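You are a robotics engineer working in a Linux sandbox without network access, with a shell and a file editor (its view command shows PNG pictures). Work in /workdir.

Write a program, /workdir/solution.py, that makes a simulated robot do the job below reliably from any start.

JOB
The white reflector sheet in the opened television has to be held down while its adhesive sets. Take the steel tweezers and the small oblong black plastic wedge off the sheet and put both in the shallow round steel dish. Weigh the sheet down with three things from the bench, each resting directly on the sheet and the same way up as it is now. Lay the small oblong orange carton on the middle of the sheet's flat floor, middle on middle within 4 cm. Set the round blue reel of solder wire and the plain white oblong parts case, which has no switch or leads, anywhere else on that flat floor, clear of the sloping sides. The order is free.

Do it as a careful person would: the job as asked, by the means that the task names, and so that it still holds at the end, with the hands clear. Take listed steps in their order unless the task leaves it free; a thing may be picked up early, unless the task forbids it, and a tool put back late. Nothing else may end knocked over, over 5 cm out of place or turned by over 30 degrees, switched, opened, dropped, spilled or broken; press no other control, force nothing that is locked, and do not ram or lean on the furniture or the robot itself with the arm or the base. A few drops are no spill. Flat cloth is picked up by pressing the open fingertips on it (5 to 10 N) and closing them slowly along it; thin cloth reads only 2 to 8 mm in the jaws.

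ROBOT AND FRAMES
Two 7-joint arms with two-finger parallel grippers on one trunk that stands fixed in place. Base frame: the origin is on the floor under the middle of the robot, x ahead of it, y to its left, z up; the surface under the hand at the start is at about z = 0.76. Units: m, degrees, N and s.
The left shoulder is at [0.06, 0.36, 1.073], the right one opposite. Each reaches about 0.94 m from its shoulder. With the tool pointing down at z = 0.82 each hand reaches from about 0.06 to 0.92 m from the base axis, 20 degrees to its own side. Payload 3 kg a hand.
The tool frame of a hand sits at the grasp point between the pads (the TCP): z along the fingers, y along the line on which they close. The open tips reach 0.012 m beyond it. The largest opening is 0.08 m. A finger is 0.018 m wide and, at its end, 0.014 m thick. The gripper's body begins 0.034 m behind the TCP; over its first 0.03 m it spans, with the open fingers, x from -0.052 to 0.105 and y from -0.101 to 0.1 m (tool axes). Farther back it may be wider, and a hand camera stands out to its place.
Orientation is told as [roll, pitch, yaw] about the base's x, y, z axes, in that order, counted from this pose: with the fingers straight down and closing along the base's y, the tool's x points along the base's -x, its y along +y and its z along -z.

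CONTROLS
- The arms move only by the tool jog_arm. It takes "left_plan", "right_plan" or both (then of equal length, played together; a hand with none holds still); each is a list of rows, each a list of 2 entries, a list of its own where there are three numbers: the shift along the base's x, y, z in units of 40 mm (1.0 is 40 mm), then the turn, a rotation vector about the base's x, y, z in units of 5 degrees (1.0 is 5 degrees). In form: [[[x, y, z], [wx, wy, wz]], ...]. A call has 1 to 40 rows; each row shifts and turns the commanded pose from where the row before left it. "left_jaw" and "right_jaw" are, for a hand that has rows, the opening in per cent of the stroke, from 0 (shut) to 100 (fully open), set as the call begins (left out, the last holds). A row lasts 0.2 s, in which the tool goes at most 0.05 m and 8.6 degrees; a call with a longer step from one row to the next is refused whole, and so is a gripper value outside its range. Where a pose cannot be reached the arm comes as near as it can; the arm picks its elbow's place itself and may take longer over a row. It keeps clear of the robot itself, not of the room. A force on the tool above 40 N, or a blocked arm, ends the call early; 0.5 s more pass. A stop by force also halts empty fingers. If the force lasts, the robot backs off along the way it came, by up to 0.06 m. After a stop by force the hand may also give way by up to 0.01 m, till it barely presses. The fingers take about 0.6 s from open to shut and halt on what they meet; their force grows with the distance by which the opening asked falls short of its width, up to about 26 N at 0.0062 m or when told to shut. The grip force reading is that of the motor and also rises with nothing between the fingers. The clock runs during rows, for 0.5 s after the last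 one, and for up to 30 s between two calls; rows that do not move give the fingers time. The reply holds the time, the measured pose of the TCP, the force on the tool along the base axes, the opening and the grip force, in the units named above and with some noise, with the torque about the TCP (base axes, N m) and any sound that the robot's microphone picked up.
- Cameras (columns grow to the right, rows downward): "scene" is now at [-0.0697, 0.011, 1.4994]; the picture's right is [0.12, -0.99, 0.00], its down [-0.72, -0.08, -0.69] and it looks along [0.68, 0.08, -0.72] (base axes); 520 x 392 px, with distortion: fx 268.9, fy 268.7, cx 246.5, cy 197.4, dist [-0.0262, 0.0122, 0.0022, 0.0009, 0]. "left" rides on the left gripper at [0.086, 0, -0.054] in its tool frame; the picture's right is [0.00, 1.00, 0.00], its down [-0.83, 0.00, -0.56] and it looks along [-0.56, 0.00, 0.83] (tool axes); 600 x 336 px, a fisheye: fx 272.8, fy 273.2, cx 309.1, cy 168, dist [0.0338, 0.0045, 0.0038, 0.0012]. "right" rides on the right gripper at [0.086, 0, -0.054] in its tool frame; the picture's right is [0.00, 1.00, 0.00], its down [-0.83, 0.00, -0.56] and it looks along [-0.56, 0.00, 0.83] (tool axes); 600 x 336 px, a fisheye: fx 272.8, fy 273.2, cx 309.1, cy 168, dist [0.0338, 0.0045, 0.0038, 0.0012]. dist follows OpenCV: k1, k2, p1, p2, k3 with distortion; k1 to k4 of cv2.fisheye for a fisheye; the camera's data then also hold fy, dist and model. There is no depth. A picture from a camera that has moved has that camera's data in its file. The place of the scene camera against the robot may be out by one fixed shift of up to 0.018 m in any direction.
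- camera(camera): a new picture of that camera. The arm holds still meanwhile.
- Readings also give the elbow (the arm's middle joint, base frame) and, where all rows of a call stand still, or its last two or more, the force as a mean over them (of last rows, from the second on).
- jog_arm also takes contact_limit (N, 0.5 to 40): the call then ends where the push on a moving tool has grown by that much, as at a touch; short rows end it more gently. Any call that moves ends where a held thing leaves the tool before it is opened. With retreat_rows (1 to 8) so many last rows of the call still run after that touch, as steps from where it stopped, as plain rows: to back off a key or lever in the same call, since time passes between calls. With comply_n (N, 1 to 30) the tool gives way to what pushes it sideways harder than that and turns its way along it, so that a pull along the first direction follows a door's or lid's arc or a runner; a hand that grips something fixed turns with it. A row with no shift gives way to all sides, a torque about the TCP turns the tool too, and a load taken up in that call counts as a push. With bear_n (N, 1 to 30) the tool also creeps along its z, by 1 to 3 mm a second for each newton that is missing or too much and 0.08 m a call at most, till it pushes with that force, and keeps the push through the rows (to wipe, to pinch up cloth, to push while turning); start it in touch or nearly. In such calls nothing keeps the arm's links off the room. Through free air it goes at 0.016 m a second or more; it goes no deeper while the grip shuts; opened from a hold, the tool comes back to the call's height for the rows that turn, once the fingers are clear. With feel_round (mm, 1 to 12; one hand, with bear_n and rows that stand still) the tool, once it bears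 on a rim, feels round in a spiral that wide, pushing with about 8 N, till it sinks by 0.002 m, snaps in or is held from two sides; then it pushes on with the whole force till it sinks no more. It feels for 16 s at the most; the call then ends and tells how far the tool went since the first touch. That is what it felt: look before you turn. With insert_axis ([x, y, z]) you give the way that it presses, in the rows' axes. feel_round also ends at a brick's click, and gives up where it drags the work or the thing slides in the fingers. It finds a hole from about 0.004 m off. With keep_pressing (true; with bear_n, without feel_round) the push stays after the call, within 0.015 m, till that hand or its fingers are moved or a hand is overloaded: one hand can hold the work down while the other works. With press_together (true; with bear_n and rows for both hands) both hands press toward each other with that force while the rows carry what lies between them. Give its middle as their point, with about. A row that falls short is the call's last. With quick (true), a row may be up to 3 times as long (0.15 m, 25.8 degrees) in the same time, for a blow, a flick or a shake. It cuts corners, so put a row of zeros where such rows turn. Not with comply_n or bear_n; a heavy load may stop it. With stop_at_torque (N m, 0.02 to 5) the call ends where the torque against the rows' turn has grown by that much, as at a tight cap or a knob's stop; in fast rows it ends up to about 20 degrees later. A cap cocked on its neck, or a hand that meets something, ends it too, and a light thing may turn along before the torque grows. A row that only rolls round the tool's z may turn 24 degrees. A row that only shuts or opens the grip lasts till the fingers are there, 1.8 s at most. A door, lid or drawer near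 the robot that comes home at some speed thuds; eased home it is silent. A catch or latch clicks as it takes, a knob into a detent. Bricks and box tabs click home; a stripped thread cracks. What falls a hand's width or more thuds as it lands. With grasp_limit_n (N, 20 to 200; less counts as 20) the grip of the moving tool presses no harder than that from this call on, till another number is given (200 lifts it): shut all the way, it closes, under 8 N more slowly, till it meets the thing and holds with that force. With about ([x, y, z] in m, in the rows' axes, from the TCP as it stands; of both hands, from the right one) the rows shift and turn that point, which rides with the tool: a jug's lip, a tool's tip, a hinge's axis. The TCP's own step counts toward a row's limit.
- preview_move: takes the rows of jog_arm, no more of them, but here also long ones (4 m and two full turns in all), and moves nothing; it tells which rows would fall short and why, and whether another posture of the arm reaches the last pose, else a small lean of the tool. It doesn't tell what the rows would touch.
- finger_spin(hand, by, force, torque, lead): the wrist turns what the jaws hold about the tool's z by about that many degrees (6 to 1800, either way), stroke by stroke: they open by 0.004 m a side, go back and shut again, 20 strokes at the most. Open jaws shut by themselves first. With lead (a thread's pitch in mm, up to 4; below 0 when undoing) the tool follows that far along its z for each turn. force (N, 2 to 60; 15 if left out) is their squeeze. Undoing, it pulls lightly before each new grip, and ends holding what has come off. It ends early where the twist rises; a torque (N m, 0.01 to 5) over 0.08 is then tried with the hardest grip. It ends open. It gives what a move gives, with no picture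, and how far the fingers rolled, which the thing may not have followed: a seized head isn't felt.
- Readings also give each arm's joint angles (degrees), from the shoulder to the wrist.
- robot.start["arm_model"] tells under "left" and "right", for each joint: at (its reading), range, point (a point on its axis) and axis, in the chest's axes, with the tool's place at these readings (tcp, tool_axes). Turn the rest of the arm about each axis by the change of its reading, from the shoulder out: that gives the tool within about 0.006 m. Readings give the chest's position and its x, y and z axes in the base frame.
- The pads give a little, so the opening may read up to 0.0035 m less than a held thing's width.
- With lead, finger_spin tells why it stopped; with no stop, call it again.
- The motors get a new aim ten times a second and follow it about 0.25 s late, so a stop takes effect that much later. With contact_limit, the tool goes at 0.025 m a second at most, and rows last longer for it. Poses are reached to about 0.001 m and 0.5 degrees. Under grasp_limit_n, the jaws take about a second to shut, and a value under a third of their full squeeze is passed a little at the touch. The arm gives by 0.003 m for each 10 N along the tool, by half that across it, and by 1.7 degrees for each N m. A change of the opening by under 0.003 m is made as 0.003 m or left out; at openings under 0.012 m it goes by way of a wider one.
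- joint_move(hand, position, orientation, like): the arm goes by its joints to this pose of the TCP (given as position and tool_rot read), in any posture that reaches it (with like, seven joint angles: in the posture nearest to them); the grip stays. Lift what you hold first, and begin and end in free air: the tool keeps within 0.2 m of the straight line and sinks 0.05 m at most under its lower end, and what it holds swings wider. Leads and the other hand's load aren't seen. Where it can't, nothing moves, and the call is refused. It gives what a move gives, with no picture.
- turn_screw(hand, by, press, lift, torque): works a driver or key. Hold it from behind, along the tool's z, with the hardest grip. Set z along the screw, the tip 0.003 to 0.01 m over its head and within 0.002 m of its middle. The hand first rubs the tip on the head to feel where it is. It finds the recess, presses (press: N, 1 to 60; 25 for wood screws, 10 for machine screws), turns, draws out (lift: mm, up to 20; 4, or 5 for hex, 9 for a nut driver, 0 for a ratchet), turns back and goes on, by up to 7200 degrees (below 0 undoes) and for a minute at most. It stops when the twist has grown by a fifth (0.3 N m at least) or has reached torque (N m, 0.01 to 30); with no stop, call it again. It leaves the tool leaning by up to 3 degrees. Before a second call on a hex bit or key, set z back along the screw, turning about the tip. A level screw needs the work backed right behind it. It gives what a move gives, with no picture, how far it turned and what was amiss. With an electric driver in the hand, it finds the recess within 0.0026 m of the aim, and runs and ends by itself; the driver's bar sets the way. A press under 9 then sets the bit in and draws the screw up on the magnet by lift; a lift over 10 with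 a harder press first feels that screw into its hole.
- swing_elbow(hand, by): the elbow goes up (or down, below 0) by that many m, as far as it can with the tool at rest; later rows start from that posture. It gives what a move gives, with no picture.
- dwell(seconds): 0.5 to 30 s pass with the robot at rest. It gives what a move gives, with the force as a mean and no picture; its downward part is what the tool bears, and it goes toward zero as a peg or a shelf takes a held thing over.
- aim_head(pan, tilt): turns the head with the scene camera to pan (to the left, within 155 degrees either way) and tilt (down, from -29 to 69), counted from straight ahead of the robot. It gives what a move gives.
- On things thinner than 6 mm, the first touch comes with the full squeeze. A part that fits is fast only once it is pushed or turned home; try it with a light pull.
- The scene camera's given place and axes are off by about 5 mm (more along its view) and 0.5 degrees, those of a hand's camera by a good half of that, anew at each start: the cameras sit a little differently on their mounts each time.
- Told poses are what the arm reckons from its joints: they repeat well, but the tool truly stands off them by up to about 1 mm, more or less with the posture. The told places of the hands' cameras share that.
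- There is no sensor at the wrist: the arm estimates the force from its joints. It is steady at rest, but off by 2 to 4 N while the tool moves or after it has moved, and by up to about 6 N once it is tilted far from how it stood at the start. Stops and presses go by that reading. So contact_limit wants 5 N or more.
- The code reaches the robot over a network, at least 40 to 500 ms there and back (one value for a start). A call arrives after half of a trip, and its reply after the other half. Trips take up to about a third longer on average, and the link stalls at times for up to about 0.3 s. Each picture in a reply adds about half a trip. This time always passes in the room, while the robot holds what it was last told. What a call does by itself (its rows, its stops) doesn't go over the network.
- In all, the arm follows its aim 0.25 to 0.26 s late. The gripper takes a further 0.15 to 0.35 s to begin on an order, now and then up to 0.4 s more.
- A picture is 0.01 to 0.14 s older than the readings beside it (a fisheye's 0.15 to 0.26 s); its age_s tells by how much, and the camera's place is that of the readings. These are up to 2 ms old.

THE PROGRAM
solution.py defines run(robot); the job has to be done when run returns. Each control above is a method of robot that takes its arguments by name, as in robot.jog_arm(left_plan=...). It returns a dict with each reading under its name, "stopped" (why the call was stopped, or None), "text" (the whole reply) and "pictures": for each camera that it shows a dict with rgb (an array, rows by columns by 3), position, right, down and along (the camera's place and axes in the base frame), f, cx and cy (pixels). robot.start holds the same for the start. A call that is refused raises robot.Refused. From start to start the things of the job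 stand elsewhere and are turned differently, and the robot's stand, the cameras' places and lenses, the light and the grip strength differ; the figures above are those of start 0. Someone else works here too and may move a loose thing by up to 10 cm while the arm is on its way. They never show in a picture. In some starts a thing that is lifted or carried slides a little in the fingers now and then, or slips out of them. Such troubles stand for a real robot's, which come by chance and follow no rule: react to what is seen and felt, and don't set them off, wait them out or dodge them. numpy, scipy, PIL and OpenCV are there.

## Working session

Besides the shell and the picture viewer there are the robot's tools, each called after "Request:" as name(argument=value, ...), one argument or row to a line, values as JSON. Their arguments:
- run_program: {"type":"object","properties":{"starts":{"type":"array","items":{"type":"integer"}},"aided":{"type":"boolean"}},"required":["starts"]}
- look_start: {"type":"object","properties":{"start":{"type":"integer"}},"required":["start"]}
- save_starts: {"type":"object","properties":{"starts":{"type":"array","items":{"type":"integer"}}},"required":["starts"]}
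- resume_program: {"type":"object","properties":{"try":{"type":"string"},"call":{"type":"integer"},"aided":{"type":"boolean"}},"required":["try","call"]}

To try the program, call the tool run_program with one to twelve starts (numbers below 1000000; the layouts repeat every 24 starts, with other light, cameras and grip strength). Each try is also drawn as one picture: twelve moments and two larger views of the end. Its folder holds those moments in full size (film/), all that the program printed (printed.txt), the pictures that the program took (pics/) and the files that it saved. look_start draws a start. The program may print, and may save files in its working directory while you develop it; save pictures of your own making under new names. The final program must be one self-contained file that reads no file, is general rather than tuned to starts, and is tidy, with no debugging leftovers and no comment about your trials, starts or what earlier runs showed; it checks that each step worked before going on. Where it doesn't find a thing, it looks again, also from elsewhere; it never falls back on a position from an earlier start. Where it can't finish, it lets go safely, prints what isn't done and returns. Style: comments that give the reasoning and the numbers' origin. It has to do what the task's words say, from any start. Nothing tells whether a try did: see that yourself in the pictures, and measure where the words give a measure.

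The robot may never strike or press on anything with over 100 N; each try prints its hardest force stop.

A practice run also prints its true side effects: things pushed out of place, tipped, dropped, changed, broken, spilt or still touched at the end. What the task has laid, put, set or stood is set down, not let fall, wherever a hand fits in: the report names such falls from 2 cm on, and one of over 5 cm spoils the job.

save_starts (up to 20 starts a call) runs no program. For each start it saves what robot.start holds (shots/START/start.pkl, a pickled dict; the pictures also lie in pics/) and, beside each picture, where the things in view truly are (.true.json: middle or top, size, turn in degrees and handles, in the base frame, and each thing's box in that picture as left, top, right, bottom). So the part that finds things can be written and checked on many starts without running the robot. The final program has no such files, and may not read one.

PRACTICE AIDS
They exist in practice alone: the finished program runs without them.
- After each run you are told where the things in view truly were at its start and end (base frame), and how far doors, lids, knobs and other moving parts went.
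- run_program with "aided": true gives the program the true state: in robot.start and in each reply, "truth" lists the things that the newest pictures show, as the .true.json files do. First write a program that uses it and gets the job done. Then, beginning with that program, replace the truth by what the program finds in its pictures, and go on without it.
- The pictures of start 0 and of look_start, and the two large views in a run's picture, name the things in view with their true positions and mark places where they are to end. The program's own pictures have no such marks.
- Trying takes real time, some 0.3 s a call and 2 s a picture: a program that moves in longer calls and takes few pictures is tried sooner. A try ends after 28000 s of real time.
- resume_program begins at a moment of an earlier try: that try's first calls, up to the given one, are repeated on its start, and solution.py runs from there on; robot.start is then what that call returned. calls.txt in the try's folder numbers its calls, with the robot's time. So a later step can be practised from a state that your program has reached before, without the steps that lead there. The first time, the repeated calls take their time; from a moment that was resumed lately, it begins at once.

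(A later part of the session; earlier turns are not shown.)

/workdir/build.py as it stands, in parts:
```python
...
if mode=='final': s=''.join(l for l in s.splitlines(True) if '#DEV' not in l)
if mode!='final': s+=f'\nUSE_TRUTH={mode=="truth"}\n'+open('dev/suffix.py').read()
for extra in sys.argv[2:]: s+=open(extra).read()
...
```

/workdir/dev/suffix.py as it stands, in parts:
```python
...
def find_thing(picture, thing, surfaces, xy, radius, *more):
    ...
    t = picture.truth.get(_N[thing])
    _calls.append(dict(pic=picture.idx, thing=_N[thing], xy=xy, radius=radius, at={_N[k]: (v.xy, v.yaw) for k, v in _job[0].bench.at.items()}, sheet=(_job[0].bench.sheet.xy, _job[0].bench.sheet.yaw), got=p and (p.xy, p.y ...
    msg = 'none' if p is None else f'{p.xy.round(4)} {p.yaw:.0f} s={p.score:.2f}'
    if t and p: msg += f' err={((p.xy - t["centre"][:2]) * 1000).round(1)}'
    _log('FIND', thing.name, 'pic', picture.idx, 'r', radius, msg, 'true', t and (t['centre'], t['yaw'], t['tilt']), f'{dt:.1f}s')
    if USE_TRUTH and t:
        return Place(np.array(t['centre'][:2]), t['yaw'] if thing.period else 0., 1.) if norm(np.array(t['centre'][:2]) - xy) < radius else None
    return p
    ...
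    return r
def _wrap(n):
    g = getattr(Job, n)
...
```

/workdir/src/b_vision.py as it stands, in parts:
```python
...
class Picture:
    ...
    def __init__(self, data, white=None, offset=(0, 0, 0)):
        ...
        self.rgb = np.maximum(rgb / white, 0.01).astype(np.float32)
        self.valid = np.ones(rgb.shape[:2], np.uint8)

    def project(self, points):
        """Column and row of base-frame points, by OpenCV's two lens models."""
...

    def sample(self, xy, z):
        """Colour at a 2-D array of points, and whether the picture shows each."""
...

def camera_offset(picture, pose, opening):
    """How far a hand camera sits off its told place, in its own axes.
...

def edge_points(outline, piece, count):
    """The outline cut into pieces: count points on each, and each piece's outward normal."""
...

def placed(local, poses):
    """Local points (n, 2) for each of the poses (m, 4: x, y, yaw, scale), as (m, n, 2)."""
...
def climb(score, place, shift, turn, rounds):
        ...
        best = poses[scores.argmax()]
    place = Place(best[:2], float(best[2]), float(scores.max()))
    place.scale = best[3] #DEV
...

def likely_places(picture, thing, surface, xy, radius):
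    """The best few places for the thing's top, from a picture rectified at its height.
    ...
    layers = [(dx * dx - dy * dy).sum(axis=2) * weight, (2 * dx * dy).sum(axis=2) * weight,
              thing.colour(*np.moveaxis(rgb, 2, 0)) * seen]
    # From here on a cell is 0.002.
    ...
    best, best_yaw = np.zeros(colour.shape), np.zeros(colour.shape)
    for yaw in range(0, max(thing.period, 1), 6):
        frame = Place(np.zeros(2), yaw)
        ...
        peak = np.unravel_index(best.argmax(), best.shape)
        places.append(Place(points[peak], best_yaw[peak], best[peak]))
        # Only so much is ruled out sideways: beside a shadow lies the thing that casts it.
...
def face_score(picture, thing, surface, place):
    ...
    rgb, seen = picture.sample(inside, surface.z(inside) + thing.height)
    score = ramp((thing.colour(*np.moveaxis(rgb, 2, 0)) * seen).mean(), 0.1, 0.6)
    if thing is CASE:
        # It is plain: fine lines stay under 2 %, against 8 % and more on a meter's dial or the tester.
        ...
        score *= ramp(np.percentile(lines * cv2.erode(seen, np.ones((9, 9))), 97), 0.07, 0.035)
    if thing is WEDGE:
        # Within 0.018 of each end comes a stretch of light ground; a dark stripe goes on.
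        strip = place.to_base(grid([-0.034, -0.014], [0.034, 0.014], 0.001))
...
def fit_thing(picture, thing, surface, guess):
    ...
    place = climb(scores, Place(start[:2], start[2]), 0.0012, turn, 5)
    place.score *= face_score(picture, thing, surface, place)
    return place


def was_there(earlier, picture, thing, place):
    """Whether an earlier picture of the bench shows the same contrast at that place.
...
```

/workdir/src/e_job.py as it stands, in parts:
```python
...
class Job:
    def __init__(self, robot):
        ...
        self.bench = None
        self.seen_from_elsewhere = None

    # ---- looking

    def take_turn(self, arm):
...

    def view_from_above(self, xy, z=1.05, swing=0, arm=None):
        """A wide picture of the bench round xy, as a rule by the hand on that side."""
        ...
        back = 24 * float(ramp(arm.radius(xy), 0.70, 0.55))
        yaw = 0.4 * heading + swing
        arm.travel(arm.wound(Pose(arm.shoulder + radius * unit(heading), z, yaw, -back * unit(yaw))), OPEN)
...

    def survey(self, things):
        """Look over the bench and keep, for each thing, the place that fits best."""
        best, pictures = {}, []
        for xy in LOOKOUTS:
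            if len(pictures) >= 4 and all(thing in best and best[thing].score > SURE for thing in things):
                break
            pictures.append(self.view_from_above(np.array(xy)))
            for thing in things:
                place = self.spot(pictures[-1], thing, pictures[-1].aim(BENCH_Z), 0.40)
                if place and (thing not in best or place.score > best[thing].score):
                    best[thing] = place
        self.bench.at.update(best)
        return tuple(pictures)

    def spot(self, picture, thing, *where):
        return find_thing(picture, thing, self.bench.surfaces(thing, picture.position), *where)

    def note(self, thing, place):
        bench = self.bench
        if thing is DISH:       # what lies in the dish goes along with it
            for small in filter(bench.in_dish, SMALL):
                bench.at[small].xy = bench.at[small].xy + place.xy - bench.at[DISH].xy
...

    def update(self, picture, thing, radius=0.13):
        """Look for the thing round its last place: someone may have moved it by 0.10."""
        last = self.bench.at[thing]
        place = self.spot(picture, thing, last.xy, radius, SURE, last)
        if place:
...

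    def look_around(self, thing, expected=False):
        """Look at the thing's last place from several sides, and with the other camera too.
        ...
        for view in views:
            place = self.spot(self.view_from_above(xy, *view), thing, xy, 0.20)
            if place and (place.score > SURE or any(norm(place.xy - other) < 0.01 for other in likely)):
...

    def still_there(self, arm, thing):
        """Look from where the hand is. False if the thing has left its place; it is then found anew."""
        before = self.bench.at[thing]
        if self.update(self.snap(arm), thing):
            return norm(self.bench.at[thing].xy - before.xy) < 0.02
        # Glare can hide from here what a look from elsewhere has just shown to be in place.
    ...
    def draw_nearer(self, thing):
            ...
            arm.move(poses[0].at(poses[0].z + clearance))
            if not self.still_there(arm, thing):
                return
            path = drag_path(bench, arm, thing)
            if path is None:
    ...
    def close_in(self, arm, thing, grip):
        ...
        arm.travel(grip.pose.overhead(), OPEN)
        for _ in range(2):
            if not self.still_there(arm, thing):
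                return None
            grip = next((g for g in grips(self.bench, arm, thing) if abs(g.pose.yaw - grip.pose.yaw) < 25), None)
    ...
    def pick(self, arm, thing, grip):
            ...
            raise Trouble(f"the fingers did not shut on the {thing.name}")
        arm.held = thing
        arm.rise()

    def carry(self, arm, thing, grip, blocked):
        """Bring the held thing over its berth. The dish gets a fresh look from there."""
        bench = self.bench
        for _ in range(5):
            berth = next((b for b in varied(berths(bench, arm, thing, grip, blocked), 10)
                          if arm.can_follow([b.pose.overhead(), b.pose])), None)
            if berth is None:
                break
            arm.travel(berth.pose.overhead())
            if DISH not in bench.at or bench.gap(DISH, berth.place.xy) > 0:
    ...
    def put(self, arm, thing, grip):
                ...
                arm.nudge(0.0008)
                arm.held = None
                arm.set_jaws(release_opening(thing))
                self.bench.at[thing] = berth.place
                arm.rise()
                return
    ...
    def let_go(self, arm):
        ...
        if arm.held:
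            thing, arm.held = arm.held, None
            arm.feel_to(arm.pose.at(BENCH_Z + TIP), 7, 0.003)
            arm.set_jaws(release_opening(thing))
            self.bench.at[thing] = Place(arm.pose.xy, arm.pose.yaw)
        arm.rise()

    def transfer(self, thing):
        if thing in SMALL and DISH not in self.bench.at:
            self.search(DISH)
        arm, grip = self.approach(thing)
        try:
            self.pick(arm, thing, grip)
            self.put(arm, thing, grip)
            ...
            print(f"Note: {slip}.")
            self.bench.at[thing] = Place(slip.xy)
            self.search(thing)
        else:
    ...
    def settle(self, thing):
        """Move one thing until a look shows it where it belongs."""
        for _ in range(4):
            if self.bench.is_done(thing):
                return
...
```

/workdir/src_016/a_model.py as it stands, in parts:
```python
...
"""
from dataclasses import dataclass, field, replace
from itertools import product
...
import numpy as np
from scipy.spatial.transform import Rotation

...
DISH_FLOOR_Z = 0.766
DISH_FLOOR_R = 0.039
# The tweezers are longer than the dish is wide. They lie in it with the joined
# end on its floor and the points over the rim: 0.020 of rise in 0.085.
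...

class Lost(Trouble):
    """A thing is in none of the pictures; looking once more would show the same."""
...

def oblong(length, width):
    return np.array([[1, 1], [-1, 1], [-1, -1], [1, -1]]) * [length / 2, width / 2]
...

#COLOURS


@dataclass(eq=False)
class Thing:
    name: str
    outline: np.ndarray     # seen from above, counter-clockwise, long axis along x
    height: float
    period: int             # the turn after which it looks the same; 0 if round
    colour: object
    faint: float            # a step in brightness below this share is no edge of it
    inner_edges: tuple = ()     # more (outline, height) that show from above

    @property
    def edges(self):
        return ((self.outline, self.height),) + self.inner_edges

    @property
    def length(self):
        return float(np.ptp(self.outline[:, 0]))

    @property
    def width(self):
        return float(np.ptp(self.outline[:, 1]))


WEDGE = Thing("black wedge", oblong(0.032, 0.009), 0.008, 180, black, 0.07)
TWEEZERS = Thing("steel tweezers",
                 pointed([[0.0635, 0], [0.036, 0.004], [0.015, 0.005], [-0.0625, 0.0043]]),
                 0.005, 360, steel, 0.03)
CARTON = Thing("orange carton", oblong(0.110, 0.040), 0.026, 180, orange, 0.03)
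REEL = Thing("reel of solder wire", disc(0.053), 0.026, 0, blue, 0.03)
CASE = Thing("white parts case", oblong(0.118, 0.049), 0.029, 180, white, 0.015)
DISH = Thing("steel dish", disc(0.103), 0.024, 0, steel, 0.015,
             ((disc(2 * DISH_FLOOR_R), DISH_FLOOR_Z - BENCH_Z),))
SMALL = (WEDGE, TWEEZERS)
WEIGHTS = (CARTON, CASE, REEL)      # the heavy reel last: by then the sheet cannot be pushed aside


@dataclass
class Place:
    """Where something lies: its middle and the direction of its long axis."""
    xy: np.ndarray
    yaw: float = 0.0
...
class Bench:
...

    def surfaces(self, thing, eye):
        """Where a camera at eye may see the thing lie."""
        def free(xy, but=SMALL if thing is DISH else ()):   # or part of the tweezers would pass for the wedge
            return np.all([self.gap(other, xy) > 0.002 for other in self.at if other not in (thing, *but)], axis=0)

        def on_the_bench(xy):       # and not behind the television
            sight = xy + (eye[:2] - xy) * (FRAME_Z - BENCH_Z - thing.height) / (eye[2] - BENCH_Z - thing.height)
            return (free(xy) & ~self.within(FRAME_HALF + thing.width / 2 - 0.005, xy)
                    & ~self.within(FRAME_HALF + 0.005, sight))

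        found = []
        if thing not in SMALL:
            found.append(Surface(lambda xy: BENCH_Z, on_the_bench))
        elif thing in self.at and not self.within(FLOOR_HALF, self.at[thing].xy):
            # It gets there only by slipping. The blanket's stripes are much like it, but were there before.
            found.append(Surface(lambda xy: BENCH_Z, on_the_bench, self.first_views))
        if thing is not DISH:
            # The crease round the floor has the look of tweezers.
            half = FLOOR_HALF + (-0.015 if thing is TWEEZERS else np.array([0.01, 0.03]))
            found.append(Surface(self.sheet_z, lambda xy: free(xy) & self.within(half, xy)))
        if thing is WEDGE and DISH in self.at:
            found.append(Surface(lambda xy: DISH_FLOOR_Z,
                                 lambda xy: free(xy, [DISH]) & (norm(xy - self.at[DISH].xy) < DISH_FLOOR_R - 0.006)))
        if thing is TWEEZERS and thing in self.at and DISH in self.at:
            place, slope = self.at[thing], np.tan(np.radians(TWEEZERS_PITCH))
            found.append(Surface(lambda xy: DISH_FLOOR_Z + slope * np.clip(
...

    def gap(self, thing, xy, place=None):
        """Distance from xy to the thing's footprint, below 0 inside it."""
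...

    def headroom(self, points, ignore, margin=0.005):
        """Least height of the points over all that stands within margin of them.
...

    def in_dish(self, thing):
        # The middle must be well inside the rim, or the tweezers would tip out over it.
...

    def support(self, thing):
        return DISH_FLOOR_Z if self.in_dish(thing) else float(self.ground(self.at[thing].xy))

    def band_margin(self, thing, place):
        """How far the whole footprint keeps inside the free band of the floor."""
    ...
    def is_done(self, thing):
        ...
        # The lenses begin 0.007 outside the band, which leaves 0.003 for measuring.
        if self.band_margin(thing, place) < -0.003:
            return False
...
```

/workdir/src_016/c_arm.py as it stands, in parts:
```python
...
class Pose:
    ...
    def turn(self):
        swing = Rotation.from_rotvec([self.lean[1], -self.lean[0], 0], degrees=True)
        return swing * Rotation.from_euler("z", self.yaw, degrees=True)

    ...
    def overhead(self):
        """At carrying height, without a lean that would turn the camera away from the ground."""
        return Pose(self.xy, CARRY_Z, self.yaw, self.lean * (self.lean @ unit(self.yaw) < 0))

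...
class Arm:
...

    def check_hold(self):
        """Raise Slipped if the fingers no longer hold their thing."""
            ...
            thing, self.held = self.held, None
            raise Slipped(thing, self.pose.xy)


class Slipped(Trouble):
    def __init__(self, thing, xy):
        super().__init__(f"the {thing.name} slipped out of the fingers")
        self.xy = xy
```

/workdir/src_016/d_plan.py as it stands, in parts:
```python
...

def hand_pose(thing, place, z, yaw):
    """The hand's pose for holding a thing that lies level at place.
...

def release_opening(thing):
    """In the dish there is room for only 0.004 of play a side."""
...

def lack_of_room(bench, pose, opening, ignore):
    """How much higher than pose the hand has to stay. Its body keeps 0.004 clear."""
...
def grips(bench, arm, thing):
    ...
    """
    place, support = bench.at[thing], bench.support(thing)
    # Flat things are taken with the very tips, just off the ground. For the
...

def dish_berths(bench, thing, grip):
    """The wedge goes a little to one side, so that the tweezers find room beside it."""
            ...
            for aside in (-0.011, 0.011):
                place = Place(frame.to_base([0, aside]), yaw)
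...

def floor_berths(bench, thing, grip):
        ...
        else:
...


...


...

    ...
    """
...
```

View /tmp/m.png

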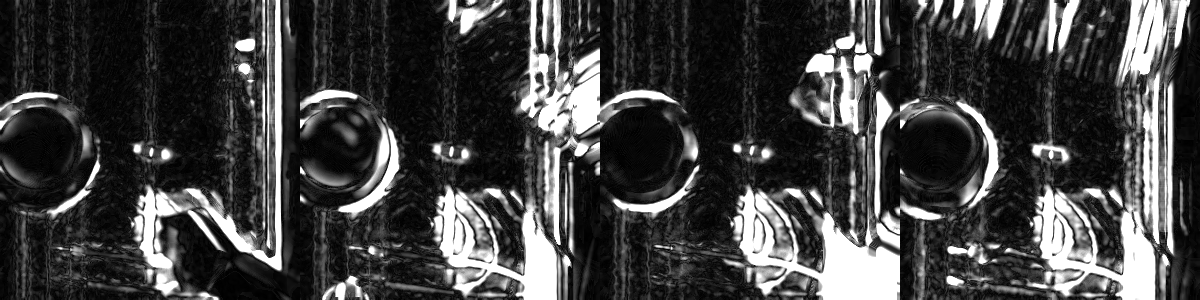

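```bash
cd /workdir && cp -r src src_017 && cat > /tmp/e.py <<'E'
import sys; sys.path.insert(0,'dev')
from ed import *
A,B,C,D,E=['src/'+n for n in ('a_model.py','b_vision.py','c_arm.py','d_plan.py','e_job.py')]
# ---------------- model
sub(A,"from dataclasses import","from copy import copy\nfrom dataclasses import")
sub(A,"from scipy.spatial","from scipy.optimize import linprog\nfrom scipy.spatial")
sub(A,'''def oblong(''','''def swing(lean):
    """The turn that raises a level direction; lean is that direction times degrees."""
    return Rotation.from_rotvec([lean[1], -lean[0], 0], degrees=True)


def oblong(''')
sub(A,'''WEIGHTS = (CARTON, CASE, REEL)      # the heavy reel last: by then the sheet cannot be pushed aside''',
'''# Far end, middle, near end: no weight is carried over another, and the sheet
# is held by the time the heavy reel comes down on it.
WEIGHTS = (CASE, CARTON, REEL)''')
between(A,'''@dataclass
class Place:''','''    @property
    def floor(''','''@dataclass
class Place:
    """Where something lies: the middle of its underside and the direction of its long axis."""
    xy: np.ndarray
    yaw: float = 0.0
    z: float = BENCH_Z
    lean: np.ndarray = field(default_factory=lambda: np.zeros(2))   # uphill, times degrees
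    score: float = 0.0      # how well the picture agreed, 0 to 1

    @property
    def position(self):
        return np.append(self.xy, self.z)

    @property
    def axes(self):
        return np.array([unit(self.yaw), unit(self.yaw + 90)])

    def to_local(self, xy):
        return (xy - self.xy) @ self.axes.T

    def to_base(self, local):
        return self.xy + np.asarray(local) @ self.axes

    def to_space(self, local, height=0.0):
        """Like to_base, but with the slant, and that high over the underside."""
        level = np.insert(np.asarray(local, float) @ self.axes, 2, height, axis=-1)
        return self.position + swing(self.lean).apply(level)

    def underside_z(self, xy):
        return self.z + (xy - self.xy) @ unit(bearing(self.lean)) * np.tan(np.radians(norm(self.lean)))


@dataclass
class Surface:
    """Something to lie on: its height at given points, and which of them it takes in."""
    z: object
    holds: object


def level(z, holds=lambda xy: True):
    return Surface(lambda xy: z, holds)


class Bench:
    """What is known of the bench: the television and the things last seen."""

    def __init__(self, sheet):
        self.sheet = sheet
        self.at = {}
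        self.fallen = {}        # where a thing left the fingers, until it has been set down anew
        self.bare_way = None    # a picture of the way to the dish, from before anything could fall there
        self.cramped = []       # places where the open fingers did not get down
        self.tip_gap = 0.0012   # kept between fingertips and ground: what a pose may be off by

''')
between(A,'    def surfaces(','    def gap(','''    def surfaces(self, thing, eye):
        """Where a camera at eye may see the thing lie flat."""
        def free(xy, but=SMALL if thing is DISH else ()):   # or part of the tweezers would pass for the wedge
            return np.all([self.gap(other, xy) > 0.002 for other in self.at if other not in (thing, *but)], axis=0)

        def on_the_bench(xy):       # and not behind the television
            sight = xy + (eye[:2] - xy) * (FRAME_Z - BENCH_Z - thing.height) / (eye[2] - BENCH_Z - thing.height)
            return (free(xy) & ~self.within(FRAME_HALF + thing.width / 2 - 0.005, xy)
                    & ~self.within(FRAME_HALF + 0.005, sight))

        def in_the_dish(xy):
            return free(xy, [DISH]) & (norm(xy - self.at[DISH].xy) < DISH_FLOOR_R - 0.006)

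        found = []
        if thing not in SMALL or thing in self.fallen:
            found.append(level(BENCH_Z, on_the_bench))
        if thing is not DISH:
            # The crease round the floor has the look of tweezers, a vent in the side that of the wedge.
            half = FLOOR_HALF + (0.01 if thing in self.fallen or thing in WEIGHTS else -0.015)
            found.append(Surface(self.sheet_z, lambda xy: free(xy) & self.within(half, xy)))
        if thing is WEDGE and DISH in self.at:
            found.append(level(DISH_FLOOR_Z, in_the_dish))
        return found

''')
between(A,'    def headroom(','    def in_dish(','''    def top(self, xy, ignore, margin=0.0):
        """Height of the highest that stands within margin of xy."""
        top = self.ground(xy, margin)
        for thing, place in self.at.items():
            if thing not in ignore:
                height = place.underside_z(xy) + thing.height
                if thing is DISH:
                    height = np.interp(norm(xy - place.xy) + margin, (DISH_FLOOR_R, DISH_RIM_R),
                                       (DISH_FLOOR_Z, BENCH_Z + DISH.height))
                top = np.where(self.gap(thing, xy) < margin, np.maximum(top, height), top)
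        return top

    def headroom(self, points, ignore, margin=0.005):
        """Least height of the points over all else. A hand camera's wide view may be off by the margin."""
        return float((points[:, 2] - self.top(points[:, :2], ignore, margin)).min())

    def rest(self, thing, place):
        """The place with the height and slant at which the thing comes to rest there.

        That is the plane, of all those over what is under it, that lies lowest at its middle.
        """
        rim = edge_points(thing.outline, 0.002, 1)[0][:, 0]
        for _ in range(2):      # the second time with the footprint shortened by the slant
            under = place.to_space(rim)[:, :2]
            terms = np.column_stack([under - place.xy, np.ones(len(under))])
            *slope, z = linprog([0, 0, 1], -terms, -self.top(under, [thing, WEDGE]), bounds=(None, None)).x
            steepness = min(np.degrees(np.arctan(norm(slope))), 45)     # beyond that it slides off
            place = replace(place, z=z, lean=unit(bearing(slope)) * steepness)
        return place

''')
between(A,'    def support(','    def band_margin(','')
sub(A,"DISH_FLOOR_R = 0.039\n","DISH_FLOOR_R, DISH_RIM_R = 0.039, 0.049     # its wall slopes from the one to the other\n")
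sub(A,"if self.band_margin(thing, place) < -0.003:","if self.band_margin(thing, place) < -0.003 or place.z > FLOOR_Z + 0.002:")
# move edge_points to the model
s=open(B).read(); i=s.index('def edge_points('); j=s.index('def placed('); ep=s[i:j]; open(B,'w').write(s[:i]+s[j:])
sub(A,'#COLOURS\n',ep+'#COLOURS\n')
# ---------------- vision
sub(B,'''        self.valid = np.ones(rgb.shape[:2], np.uint8)
''','''        self.valid = np.ones(rgb.shape[:2], np.uint8)
        self.changed = np.ones(rgb.shape[:2], np.float32)
''')
between(B,'    def sample(','def camera_offset(','''    def pixels(self, xy, z):
        return self.project(np.dstack([xy, np.broadcast_to(z, xy.shape[:2])]))

    def sample(self, xy, z):
        """Colour at a 2-D array of points, and whether the picture shows each."""
        pixels = self.pixels(xy, z)
        return (cv2.remap(self.rgb, pixels, None, cv2.INTER_LINEAR, borderMode=cv2.BORDER_REPLICATE),
                cv2.remap(self.valid, pixels, None, cv2.INTER_NEAREST).astype(np.float32))

    def news(self, xy, z):
        """How far each point is both shown and not known as bare ground, 0 to 1."""
        return cv2.remap(self.changed * self.valid, self.pixels(xy, z), None, cv2.INTER_NEAREST)

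    def levelled(self, place):
        """The picture as if the camera had been turned along with a slanted place until that lay level."""
        picture, back = copy(self), swing(-place.lean)
        picture.position = place.position + back.apply(self.position - place.position)
        picture.axes = back.apply(self.axes)
        return picture


''')
sub(B,"place = Place(best[:2], float(best[2]), float(scores.max()))","place = Place(best[:2], float(best[2]), score=float(scores.max()))")
sub(B,"def likely_places(picture, thing, surface, xy, radius):","def likely_places(picture, thing, surface, xy, radius, yaws=range(0, 360, 6)):")
sub(B,"thing.colour(*np.moveaxis(rgb, 2, 0)) * seen]","thing.colour(*np.moveaxis(rgb, 2, 0)) * picture.news(points, surface.z(points) + thing.height)]")
sub(B,"    for yaw in range(0, max(thing.period, 1), 6):","    for yaw in sorted({yaw % max(thing.period, 1) for yaw in yaws}):")
sub(B,"Place(points[peak], best_yaw[peak], best[peak])","Place(points[peak], best_yaw[peak], score=best[peak])")
sub(B,'''    score = ramp((thing.colour(*np.moveaxis(rgb, 2, 0)) * seen).mean(), 0.1, 0.6)
''','''    news = picture.news(inside, surface.z(inside) + thing.height)
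    score = ramp((thing.colour(*np.moveaxis(rgb, 2, 0)) * news).mean(), 0.1, 0.6)
''')
between(B,'    if thing is WEDGE:\n        # Within','        strip =','''    if thing is WEDGE and surface.z(place.xy) > BENCH_Z:
        # On sheet and dish, light ground comes within 0.018 of each end; a dark slot or shadow goes on.
''')
sub(B,"    place.score *= face_score(picture, thing, surface, place)\n","    place.z = float(surface.z(place.xy))\n    place.score *= face_score(picture, thing, surface, place)\n")
between(B,'def was_there(',None,'''def with_changes(picture, bench, xy):
    """The picture with a mark on all the ground round xy that still looks as it did when bare.

    The blanket's stripes are as dark and as narrow as the wedge. Only this tells them from it.
    """
    points = grid(xy - 0.2, xy + 0.2, 0.001)
    ground = bench.ground(points)
    (now, _), (then, known) = (view.sample(points, ground) for view in (picture, bench.bare_way))
    now, then = (np.log(cv2.GaussianBlur(rgb, (0, 0), 1.5) + 0.03) for rgb in (now, then))
    # What differs over 0.03 and more is the hand's shadow, or the other camera's cast.
    now -= (cv2.medianBlur(np.clip(128 + 80 * (now - then), 0, 255).astype(np.uint8), 31) - 128.0) / 80
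    # The two pictures may lie 0.002 apart. Brightness counts for less than hue, as it goes with the view.
    steps = (now - np.roll(then, shift, (0, 1)) for shift in product(range(-2, 3), repeat=2))
    change = np.min([norm(step - 0.7 * step.mean(axis=2, keepdims=True)) for step in steps], axis=0)
    # Grain alone makes 0.03. The floor is left unmarked, as a thing may fall back to where it lay.
    change = np.where(bench.within(FLOOR_HALF - 0.015, points), 1, ramp(change, 0.04, 0.10) * known)
    columns, rows = np.moveaxis(picture.pixels(points, ground).round().astype(int), 2, 0)
    marked = copy(picture)
    marked.changed = np.zeros_like(picture.changed)
    marked.changed[rows.clip(0, len(marked.changed) - 1), columns.clip(0, marked.changed.shape[1] - 1)] = change
    marked.changed = cv2.morphologyEx(marked.changed, cv2.MORPH_CLOSE, np.ones((5, 5)))     # between the points
    return marked


def flat_fits(picture, thing, bench, xy, radius, expected):
    """The likely places of a thing that lies flat, refined."""
    for surface in bench.surfaces(thing, picture.position):
        guesses = likely_places(picture, thing, surface, xy, radius)
        if expected and surface.holds(expected.xy):
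            guesses.append(expected)
        for guess in guesses:
            place = fit_thing(picture, thing, surface, guess)
            if surface.holds(place.xy):
                yield place


def on_slant(slant, place):
    """A place found in a levelled picture, taken back to the slant."""
    x, y, z = slant.to_space(slant.to_local(place.xy))
    return Place(np.array([x, y]), place.yaw, z, slant.lean, place.score)


def fit_slanted(picture, thing, bench, place):
    """Refine a place on uneven ground: each fit tells better how the thing rests, and so where it is."""
    fits = []
    for _ in range(3):
        slant = bench.rest(thing, place)
        # Start from where the line of sight to its top meets the new slant.
        view = picture.levelled(slant)
        sight = swing(-slant.lean).apply(place.to_space([0, 0], thing.height) - picture.position)
        xy = (view.position + sight * (slant.z + thing.height - view.position[2]) / sight[2])[:2]
        place = on_slant(slant, fit_thing(view, thing, level(slant.z), Place(xy, place.yaw)))
        place.scale = 1; place.dev = (1, place.score, 1, np.zeros(3), place.to_space(thing.outline, thing.height)[:, 2]) #DEV
        fits.append(place)
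    return max(fits[1:], key=lambda fit: fit.score)


def slanted_guesses(picture, thing, bench, xy):
    """The best few places round xy for a thing that fell on the frame, a sloping side or another thing."""
    guesses = []
    for spot, yaw in product(grid(xy - 0.1, xy + 0.11, 0.025).reshape(-1, 2), range(0, 180 if thing.period else 1, 45)):
        slant = Place(spot, yaw)
        if np.ptp(bench.top(slant.to_base(edge_points(thing.outline, 0.004, 1)[0]), [thing])) > 0.005:
            slant = bench.rest(thing, slant)
            yaws = [yaw + turn + flip for turn in range(-21, 22, 6) for flip in (0, 180)]
            guesses += [on_slant(slant, place) for place in
                        likely_places(picture.levelled(slant), thing, level(slant.z), spot, 0.02, yaws)[:1]]
    return sorted(guesses, key=lambda place: -place.score)[:8]


def find_thing(picture, thing, bench, xy, radius, least=FAIR, expected=None):
    """The place within radius of xy that best shows the thing, or None.

    It has to score least, but less near the place where the thing is expected:
    a look-alike would hardly lie just there.
    """
    def needed(place):
        return np.interp(norm(place.xy - expected.xy), (0.008, 0.03), (FAINT, least)) if expected else least

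    if thing in SMALL and thing in bench.fallen:
        picture = with_changes(picture, bench, bench.fallen[thing])
    places = list(flat_fits(picture, thing, bench, xy, radius, expected))
    last = bench.at.get(thing)
    if last and (norm(last.lean) > 1 or thing in bench.fallen):
        places.append(fit_slanted(picture, thing, bench, last))
    if thing in bench.fallen and all(place.score < 0.65 for place in places):    # this search is slow
        places += [fit_slanted(picture, thing, bench, guess)
                   for guess in slanted_guesses(picture, thing, bench, bench.fallen[thing])]
    bench.fits = places #DEV
    return max((p for p in places if p.score > needed(p)), key=lambda place: place.score, default=None)
''')
# ---------------- arm
sub(C,'''        swing = Rotation.from_rotvec([self.lean[1], -self.lean[0], 0], degrees=True)
        return swing * Rotation''','''        return swing(self.lean) * Rotation''')
sub(C,'''        return Pose(self.xy, CARRY_Z, self.yaw, self.lean * (self.lean @ unit(self.yaw) < 0))''',
'''        z = max(CARRY_Z, self.z + 0.065)        # the end of a box that lies on the frame stands that high
        return Pose(self.xy, z, self.yaw, unit(self.yaw) * min(self.lean @ unit(self.yaw), 0))''')
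sub(C,"raise Slipped(thing, self.pose.xy)","raise Slipped(f\"the {thing.name} slipped out of the fingers\")")
between(C,'\n\nclass Slipped',None,'')
sub(A,'''class Lost(''','''class Slipped(Trouble):
    """The fingers have lost what they held."""


class Lost(''')
# ---------------- plan
between(D,'def hand_pose(','def release_opening(','''def holding_lean(thing, yaw):
    """The hand's lean while it holds the thing level.

    A groove as wide as the reel's flange runs across each pad. A flange that
    got into it would stay on the opened finger, so the hand holds the reel
    tipped about the closing line, with its camera side up.
    """
    return (-22 if thing is REEL else 0) * unit(yaw)


def hand_pose(thing, place, height, yaw, follow=1.0):
    """The hand's pose for holding a thing at place, with the TCP that high over its underside.

    A slant across the jaws need be followed only in part: they level it as they shut.
    """
    tcp = place.to_space([grip_point(thing), 0], height)
    across = unit(yaw + 90) * (place.lean @ unit(yaw + 90))
    return Pose(tcp[:2], tcp[2], yaw, holding_lean(thing, yaw) + place.lean - (1 - follow) * across)


''')
between(D,'    place, support = bench.at[thing]','def dish_berths(','''    place = bench.at[thing]
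    # Flat things are taken with the very tips, as low as the ground allows. For
    # the others the tips stay 0.011 up: that clears a tester probe (0.009) beside
    # them, and puts the pads on the reel's upper flange. Another 0.010 higher,
    # they would hold too little of a box.
    lowest, highest = TIP + np.array((-0.003, bench.tip_gap) if thing in SMALL else (0.011, 0.021))
    openings = [0.030, 0.020] if thing in SMALL else [OPEN, thing.width + 0.018, thing.width + 0.010]
    if any(norm(place.xy - xy) < 0.02 for xy in bench.cramped):
        openings.reverse()
    found = []
    for turn, opening, follow in product(range(0, 360, 180 if thing.period else 15), openings,
                                         (1.0, 0.5) if norm(place.lean) > 15 else (1.0,)):
        pose = arm.wound(hand_pose(thing, place, lowest, place.yaw + turn, follow))
        short = lack_of_room(bench, pose.at(pose.z - bench.tip_gap), opening, [thing])
        cost = (arm.strain(pose) + 200 * short + 0.4 * openings.index(opening)
                + (1 - follow) + norm(pose.lean) / 60)
        rise = min(short, highest - lowest)
        if np.isfinite(cost):
            found.append(Grip(pose.at(pose.z + rise), opening, turn, lowest + rise, cost))
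    return sorted(found, key=lambda grip: grip.cost)


''')
between(D,'                place = Place(frame.to_base([0, aside]), yaw)','def floor_berths(','''                place = Place(frame.to_base([0, aside]), yaw, DISH_FLOOR_Z)
                yield place, hand_pose(thing, place, grip.height, yaw + grip.turn), 0.0
            continue
        ahead, up = unit(TWEEZERS_PITCH) * thing.length / 2     # from the joined end to their middle
        for aside in (-0.008, -0.004, 0.0, 0.004, 0.008):
            place = Place(frame.to_base([0.003 - DISH_FLOOR_R + ahead, aside]), yaw,
                          DISH_FLOOR_Z + up, TWEEZERS_PITCH * unit(yaw))
            spine = place.to_base(np.linspace([-0.5, 0], [0.5, 0], 26) * thing.length)
            room = bench.gap(WEDGE, spine).min() if WEDGE in bench.at else np.inf
            yield (place, hand_pose(thing, place, grip.height, yaw + grip.turn),
                   3 * float(ramp(room, 0.012, 0.003)) + 30 * abs(aside))


''')
sub(D,"place = Place(floor.to_base([along, 0]), floor.yaw + turn)","place = Place(floor.to_base([along, 0]), floor.yaw + turn, FLOOR_Z)")
sub(D,"hand_pose(thing, place, FLOOR_Z + grip.height, yaw)","hand_pose(thing, place, grip.height, yaw)")
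sub(D,'''they leave room for the next
''','''they leave room for the next
        if thing is CASE and REEL in bench.at and along * floor.to_local(bench.at[REEL].xy)[0] > 0:
            cost += 1.5                     # the reel's own side is kept for the reel
''')
sub(D,"bench.support(thing) + 0.003","place.z + 0.003")
sub(D,"top = bench.support(thing) + thing.height","top = place.z + thing.height")
# ---------------- job
between(E,'    def survey(','    def note(','''    def survey(self, things):
        """Look over the bench and keep, for each thing, the place that fits best."""
        best = {}
        for count, xy in enumerate(LOOKOUTS):
            if count >= 4 and all(thing in best and best[thing].score > SURE for thing in things):
                break
            picture = self.view_from_above(np.array(xy))
            for thing in things:
                place = find_thing(picture, thing, self.bench, picture.aim(BENCH_Z), 0.40)
                if place and (thing not in best or place.score > best[thing].score):
                    best[thing] = place
        self.bench.at.update(best)

    def view_bare_way(self):
        """Keep a picture of the stretch between floor and dish, to tell later what has fallen on it."""
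        bench = self.bench
        dish = bench.at[DISH].xy
        edge = bench.sheet.to_base(np.clip(bench.sheet.to_local(dish), -FLOOR_HALF, FLOOR_HALF) * [1, 0.5])
        bench.bare_way = self.view_from_above((dish + edge) / 2, 0.99)

''')
sub(E,"self.spot(picture, thing, last.xy, radius, SURE, last)","find_thing(picture, thing, self.bench, last.xy, radius, SURE, last)")
sub(E,"self.spot(self.view_from_above(xy, *view), thing, xy, 0.20)","find_thing(self.view_from_above(xy, *view), thing, self.bench, xy, 0.20)")
sub(E,'''        self.seen_from_elsewhere = None

''','''        self.seen_from_elsewhere = None
        self.edge_before = 0.0      # how much of the sheet's edge showed from over the last grip

''')
sub(E,'''    def still_there(self, arm, thing):
        """Look from where the hand is. False if the thing has left its place; it is then found anew."""''','''    def edge_in_place(self, picture):
        """The share of the sheet's edge that the picture shows lying along the frame."""
        sheet = self.bench.sheet
        return sheet_scores(picture, np.array([[*sheet.xy, sheet.yaw, 1]]), (0.008, 0.012))[0]

    def still_there(self, picture, thing):
        """False if the thing has left its place; it is then found anew."""''')
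sub(E,"        if self.update(self.snap(arm), thing):\n            return norm","        if self.update(picture, thing):\n            return norm")
sub(E,"            if not self.still_there(arm, thing):\n                return\n","            if not self.still_there(self.snap(arm), thing):\n                return\n")
sub(E,"        self.still_there(arm, thing)\n","        self.still_there(self.snap(arm), thing)\n")
sub(E,'''        for _ in range(2):
            if not self.still_there(arm, thing):
''','''        for stage in range(2):
            picture = self.snap(arm)
            if stage == 0:
                self.edge_before = self.edge_in_place(picture)
            if not self.still_there(picture, thing):
''')
sub(E,'''        arm.held = thing
        arm.rise()
''','''        arm.held = thing
        arm.rise()
        upright = replace(arm.pose, lean=holding_lean(thing, grip.pose.yaw))
        if not arm.is_at(upright, 0.004, 4):
            arm.move(upright)
        # Where the sheet bulges, the tips can pinch it. It is too light to feel, but then hides the frame.
        if thing in SMALL and self.edge_in_place(self.snap(arm)) < 0.4 * self.edge_before - 0.02:
            arm.touch_down(grip.pose, 0.0)
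            arm.release()
            self.bench.tip_gap += 0.001
            raise Trouble(f"the sheet came up with the {thing.name}; both were laid back")
''')
sub(E,'''                arm.held = None
                arm.set_jaws(release_opening(thing))
                self.bench.at[thing] = berth.place
''','''                arm.release()
                self.bench.at[thing] = berth.place
                self.bench.fallen.pop(thing, None)
''')
sub(E,'''            thing, arm.held = arm.held, None
            arm.feel_to(arm.pose.at(BENCH_Z + TIP), 7, 0.003)
            arm.set_jaws(release_opening(thing))
            self.bench.at[thing] = Place(arm.pose.xy, arm.pose.yaw)
''','''            thing, arm.held = arm.held, None
            arm.feel_to(arm.pose.at(BENCH_Z + TIP), 7, 0.003)
            arm.set_jaws(thing.release_opening)
            self.note_astray(thing, arm)
''')
sub(E,'''    def update(self''','''    def note_astray(self, thing, arm):
        """The thing has left the hand somewhere on its way, and may lie anyhow under it."""
        self.bench.at[thing] = Place(arm.pose.xy, arm.pose.yaw)
        self.bench.fallen[thing] = arm.pose.xy

    def update(self''')
sub(E,'''            self.bench.at[thing] = Place(slip.xy)
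''','''            self.note_astray(thing, arm)
''')
sub(E,'''            self.search(DISH)
''','''            self.search(DISH)
        if thing in SMALL and not self.bench.bare_way:
            self.view_bare_way()
''')
sub(E,'''        """Move one thing until a look shows it where it belongs."""
        for _ in range(4):
            if self.bench.is_done(thing):''','''        """Move one thing until it has been set down, not dropped, and a look shows it where it belongs."""
        for _ in range(5):
            if self.bench.is_done(thing) and thing not in self.bench.fallen:''')
between(D,'def release_opening(','def lack_of_room(','')
sub(D,"release_opening(thing)","thing.release_opening")
sub(A,'''        return float(np.ptp(self.outline[:, 1]))
''','''        return float(np.ptp(self.outline[:, 1]))

    @property
    def release_opening(self):
        """In the dish there is room for only 0.004 of play a side."""
        return self.width + (0.008 if self in SMALL else 0.024)
''')
sub(C,'''    def check_hold(''','''    def release(self):
        thing, self.held = self.held, None
        self.set_jaws(thing.release_opening)

    def check_hold(''')
sub(E,"def view_from_above(self, xy, z=1.05, swing=0, arm=None)","def view_from_above(self, xy, z=1.05, turn=0, arm=None)")
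sub(E,"0.4 * heading + swing","0.4 * heading + turn")
# ---------------- dev
S='dev/suffix.py'
sub(S,"at={_N[k]: (v.xy, v.yaw) for k, v in _job[0].bench.at.items()},","at={_N[k]: (v.xy, v.yaw, v.z, v.lean) for k, v in surfaces.at.items()}, fallen={_N[k]: v for k, v in surfaces.fallen.items()}, bare=getattr(surfaces.bare_way, 'idx', None), expected=len(more) > 1,")
sub(S,"s={p.score:.2f}'","s={p.score:.2f}' + (f' lean={norm(p.lean):.0f} z={p.to_space([0, 0], thing.height / 2)[2]:.3f}' if norm(p.lean) > 1 else '')")
sub(S,'((p.xy - t["centre"][:2])','((p.to_space([0, 0], thing.height / 2)[:2] - t["centre"][:2])')
sub(S,"t['yaw'] if thing.period else 0., 1.)","t['yaw'] if thing.period else 0., t['centre'][2] - thing.height / 2, score=1.)")
sub(S,"def _wrap(n):",'''_vb = Job.view_bare_way
def _vbw(s):
    _vb(s); picture = s.bench.bare_way
    picture.idx = len(_pics); picture.truth = dict(_T); _pics.append(dict(data=picture.data, white=picture.white, valid=picture.valid, truth=dict(_T), offset=picture.axes @ (picture.position - picture.data['position']), side='', time=_now[0]))
Job.view_bare_way = _vbw
_ep = Job.edge_in_place
def _epl(s, p): r = _ep(s, p); _log('EDGE', round(r, 3)); return r
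Job.edge_in_place = _epl
def _wrap(n):''')
E
python3 /tmp/e.py && python3 build.py lib && cat >> dev/data.py <<'E'
def bench_of(c,P):
    b=Bench(Place(*c['sheet'])); b.at={N[k]:Place(*v) for k,v in c['at'].items()}
    if 'fallen' in c: b.fallen={N[k]:v for k,v in c['fallen'].items()}; b.bare_way=P[c['bare']] if c['bare'] else None
    else:
        b.bare_way=P[3]
        for t,p in b.at.items():
            p.z=float(b.ground(p.xy))
            if b.in_dish(t): p.z=.766 if t is WEDGE else .781; p.lean=unit(p.yaw)*14*(t is TWEEZERS)
    return b
def mid(th,p): return p.to_space([0,0],th.height/2)
E
cat > dev/t_fall.py <<'E'
# t_fall.py thing run:pics ... : finder with the thing taken as fallen
from data import *
import time
np.set_printoptions(precision=1,suppress=True,linewidth=200)
for a in sys.argv[1:]:
    n,r,idx=a.split(':'); P,C=load('runs/'+r.replace('_','_start'))
    for c in C:
        if n in c['thing'] and c['pic'] in map(int,idx.split(',')):
            q=P[c['pic']]; th=N[c['thing']]; b=bench_of(c,P); t=q.truth[c['thing']]
            if 'fallen' not in c and r>'017': b.fallen[th]=c['xy']
            t0=time.time(); find_thing(q,th,b,c['xy'],c['radius'],FAIR,b.at[th] if c.get('expected') else None)
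            T=[f for f in b.fits if norm(mid(th,f)-t['centre'])<.02]; F=[f for f in b.fits if norm(mid(th,f)-t['centre'])>=.02]
            d=lambda L:[f'{f.score:.2f} err{(mid(th,f)-t["centre"])*1000} dyaw {(f.yaw-t["yaw"]+90)%180-90:.0f} lean {norm(f.lean):.0f}' for f in sorted(L,key=lambda f:-f.score)[:1]]
            print(n,r,c['pic'],'tilt',t['tilt'],*d(T),'| F',*d(F),'%.1fs'%(time.time()-t0))
E
python3 dev/t_fall.py wedge:017_62:7,8,9,10 wedge:017_63:7,8,9,10 case:017_62:37,38,39,40 reel:017_62:54,55,56 tweezers:016_54:12,22 tweezers:016_61:12 tweezers:016_58:12,22 tweezers:017_65:18
```

```text
wedge 017_62 7 tilt 180 0.55 err[-0.  -2.7 -1. ] dyaw 4 lean 0 | F 0.44 err[ 154.  -138.8   -1. ] dyaw -88 lean 0 2.8s
wedge 017_62 8 tilt 180 0.51 err[-0.9  2.4 -1. ] dyaw -1 lean 0 | F 0.49 err[ 38.7 -25.8  -1. ] dyaw -44 lean 0 2.8s
wedge 017_62 9 tilt 180 0.59 err[ 1.  -3.3 -1. ] dyaw 3 lean 0 | F 0.32 err[ 159.6 -140.4   -1. ] dyaw 69 lean 0 3.2s
wedge 017_62 10 tilt 180 0.43 err[-1.5  2.  -1. ] dyaw -1 lean 0 | F 0.46 err[ 15.5 -15.   -1. ] dyaw -17 lean 0 3.7s
wedge 017_63 7 tilt 180 0.46 err[ 0.4 -2.2 -1. ] dyaw 5 lean 0 | F 0.44 err[ 20.1 -55.8  -1. ] dyaw 74 lean 0 3.0s
wedge 017_63 8 tilt 180 | F 0.59 err[ 29.4 -59.5  -1. ] dyaw 47 lean 0 3.1s
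wedge 017_63 9 tilt 180 | F 0.48 err[  57.5 -119.3   -1. ] dyaw -2 lean 0 2.9s
wedge 017_63 10 tilt 180 | F 0.66 err[155.  -6.  -1.] dyaw -80 lean 0 0.8s
case 017_62 37 tilt 26 0.68 err[-1.  -0.7  2.2] dyaw -1 lean 28 | F 0.28 err[ 88.2  50.6 -25.5] dyaw 77 lean 0 11.6s
case 017_62 38 tilt 26 0.74 err[-0.1 -0.7  2. ] dyaw -1 lean 29 | F 0.31 err[86.3 -3.  -2.1] dyaw 78 lean 40 10.0s
case 017_62 39 tilt 26 0.79 err[-0.6 -1.7  3.8] dyaw -1 lean 27 | F 0.32 err[-89.8  31.3  11.4] dyaw -10 lean 29 11.5s
case 017_62 40 tilt 26 0.82 err[-1.5 -0.9  2.3] dyaw -2 lean 29 | F 0.30 err[ 88.3  44.4 -25.3] dyaw 78 lean 0 11.2s
reel 017_62 54 tilt 15 0.83 err[-1.3  0.6  3.1] dyaw 49 lean 12 | F 0.00 err[-0.4 58.4 35.4] dyaw 49 lean 45 1.5s
reel 017_62 55 tilt 15 0.64 err[-2.1  9.3 12. ] dyaw 49 lean 0 | F 0.21 err[-10.   14.9  21.2] dyaw 49 lean 41 1.5s
reel 017_62 56 tilt 15 0.77 err[-1.8  1.4  9.3] dyaw 49 lean 3 | F 0.18 err[-18.4  -2.    9.5] dyaw 49 lean 16 1.4s
tweezers 016_54 12 tilt 13 0.87 err[-1.7  1.8  0.8] dyaw 0 lean 13 | F 0.2s
tweezers 016_54 22 tilt 13 0.74 err[-0.6 -2.1  1.1] dyaw 1 lean 13 | F 0.2s
tweezers 016_61 12 tilt 13 0.89 err[0.1 1.2 1. ] dyaw -1 lean 12 | F 0.2s
tweezers 016_58 12 tilt 13 0.88 err[ 0.5 -1.7  1.1] dyaw 0 lean 13 | F 0.2s
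tweezers 016_58 22 tilt 13 0.64 err[ 0.4 -0.4  0.9] dyaw 1 lean 13 | F 0.2s
tweezers 017_65 18 tilt 0 0.17 err[ 1.4 -0.7  0.5] dyaw 1 lean 0 | F 0.25 err[-1.  27.3 -3.6] dyaw 1 lean 13 14.9s
```

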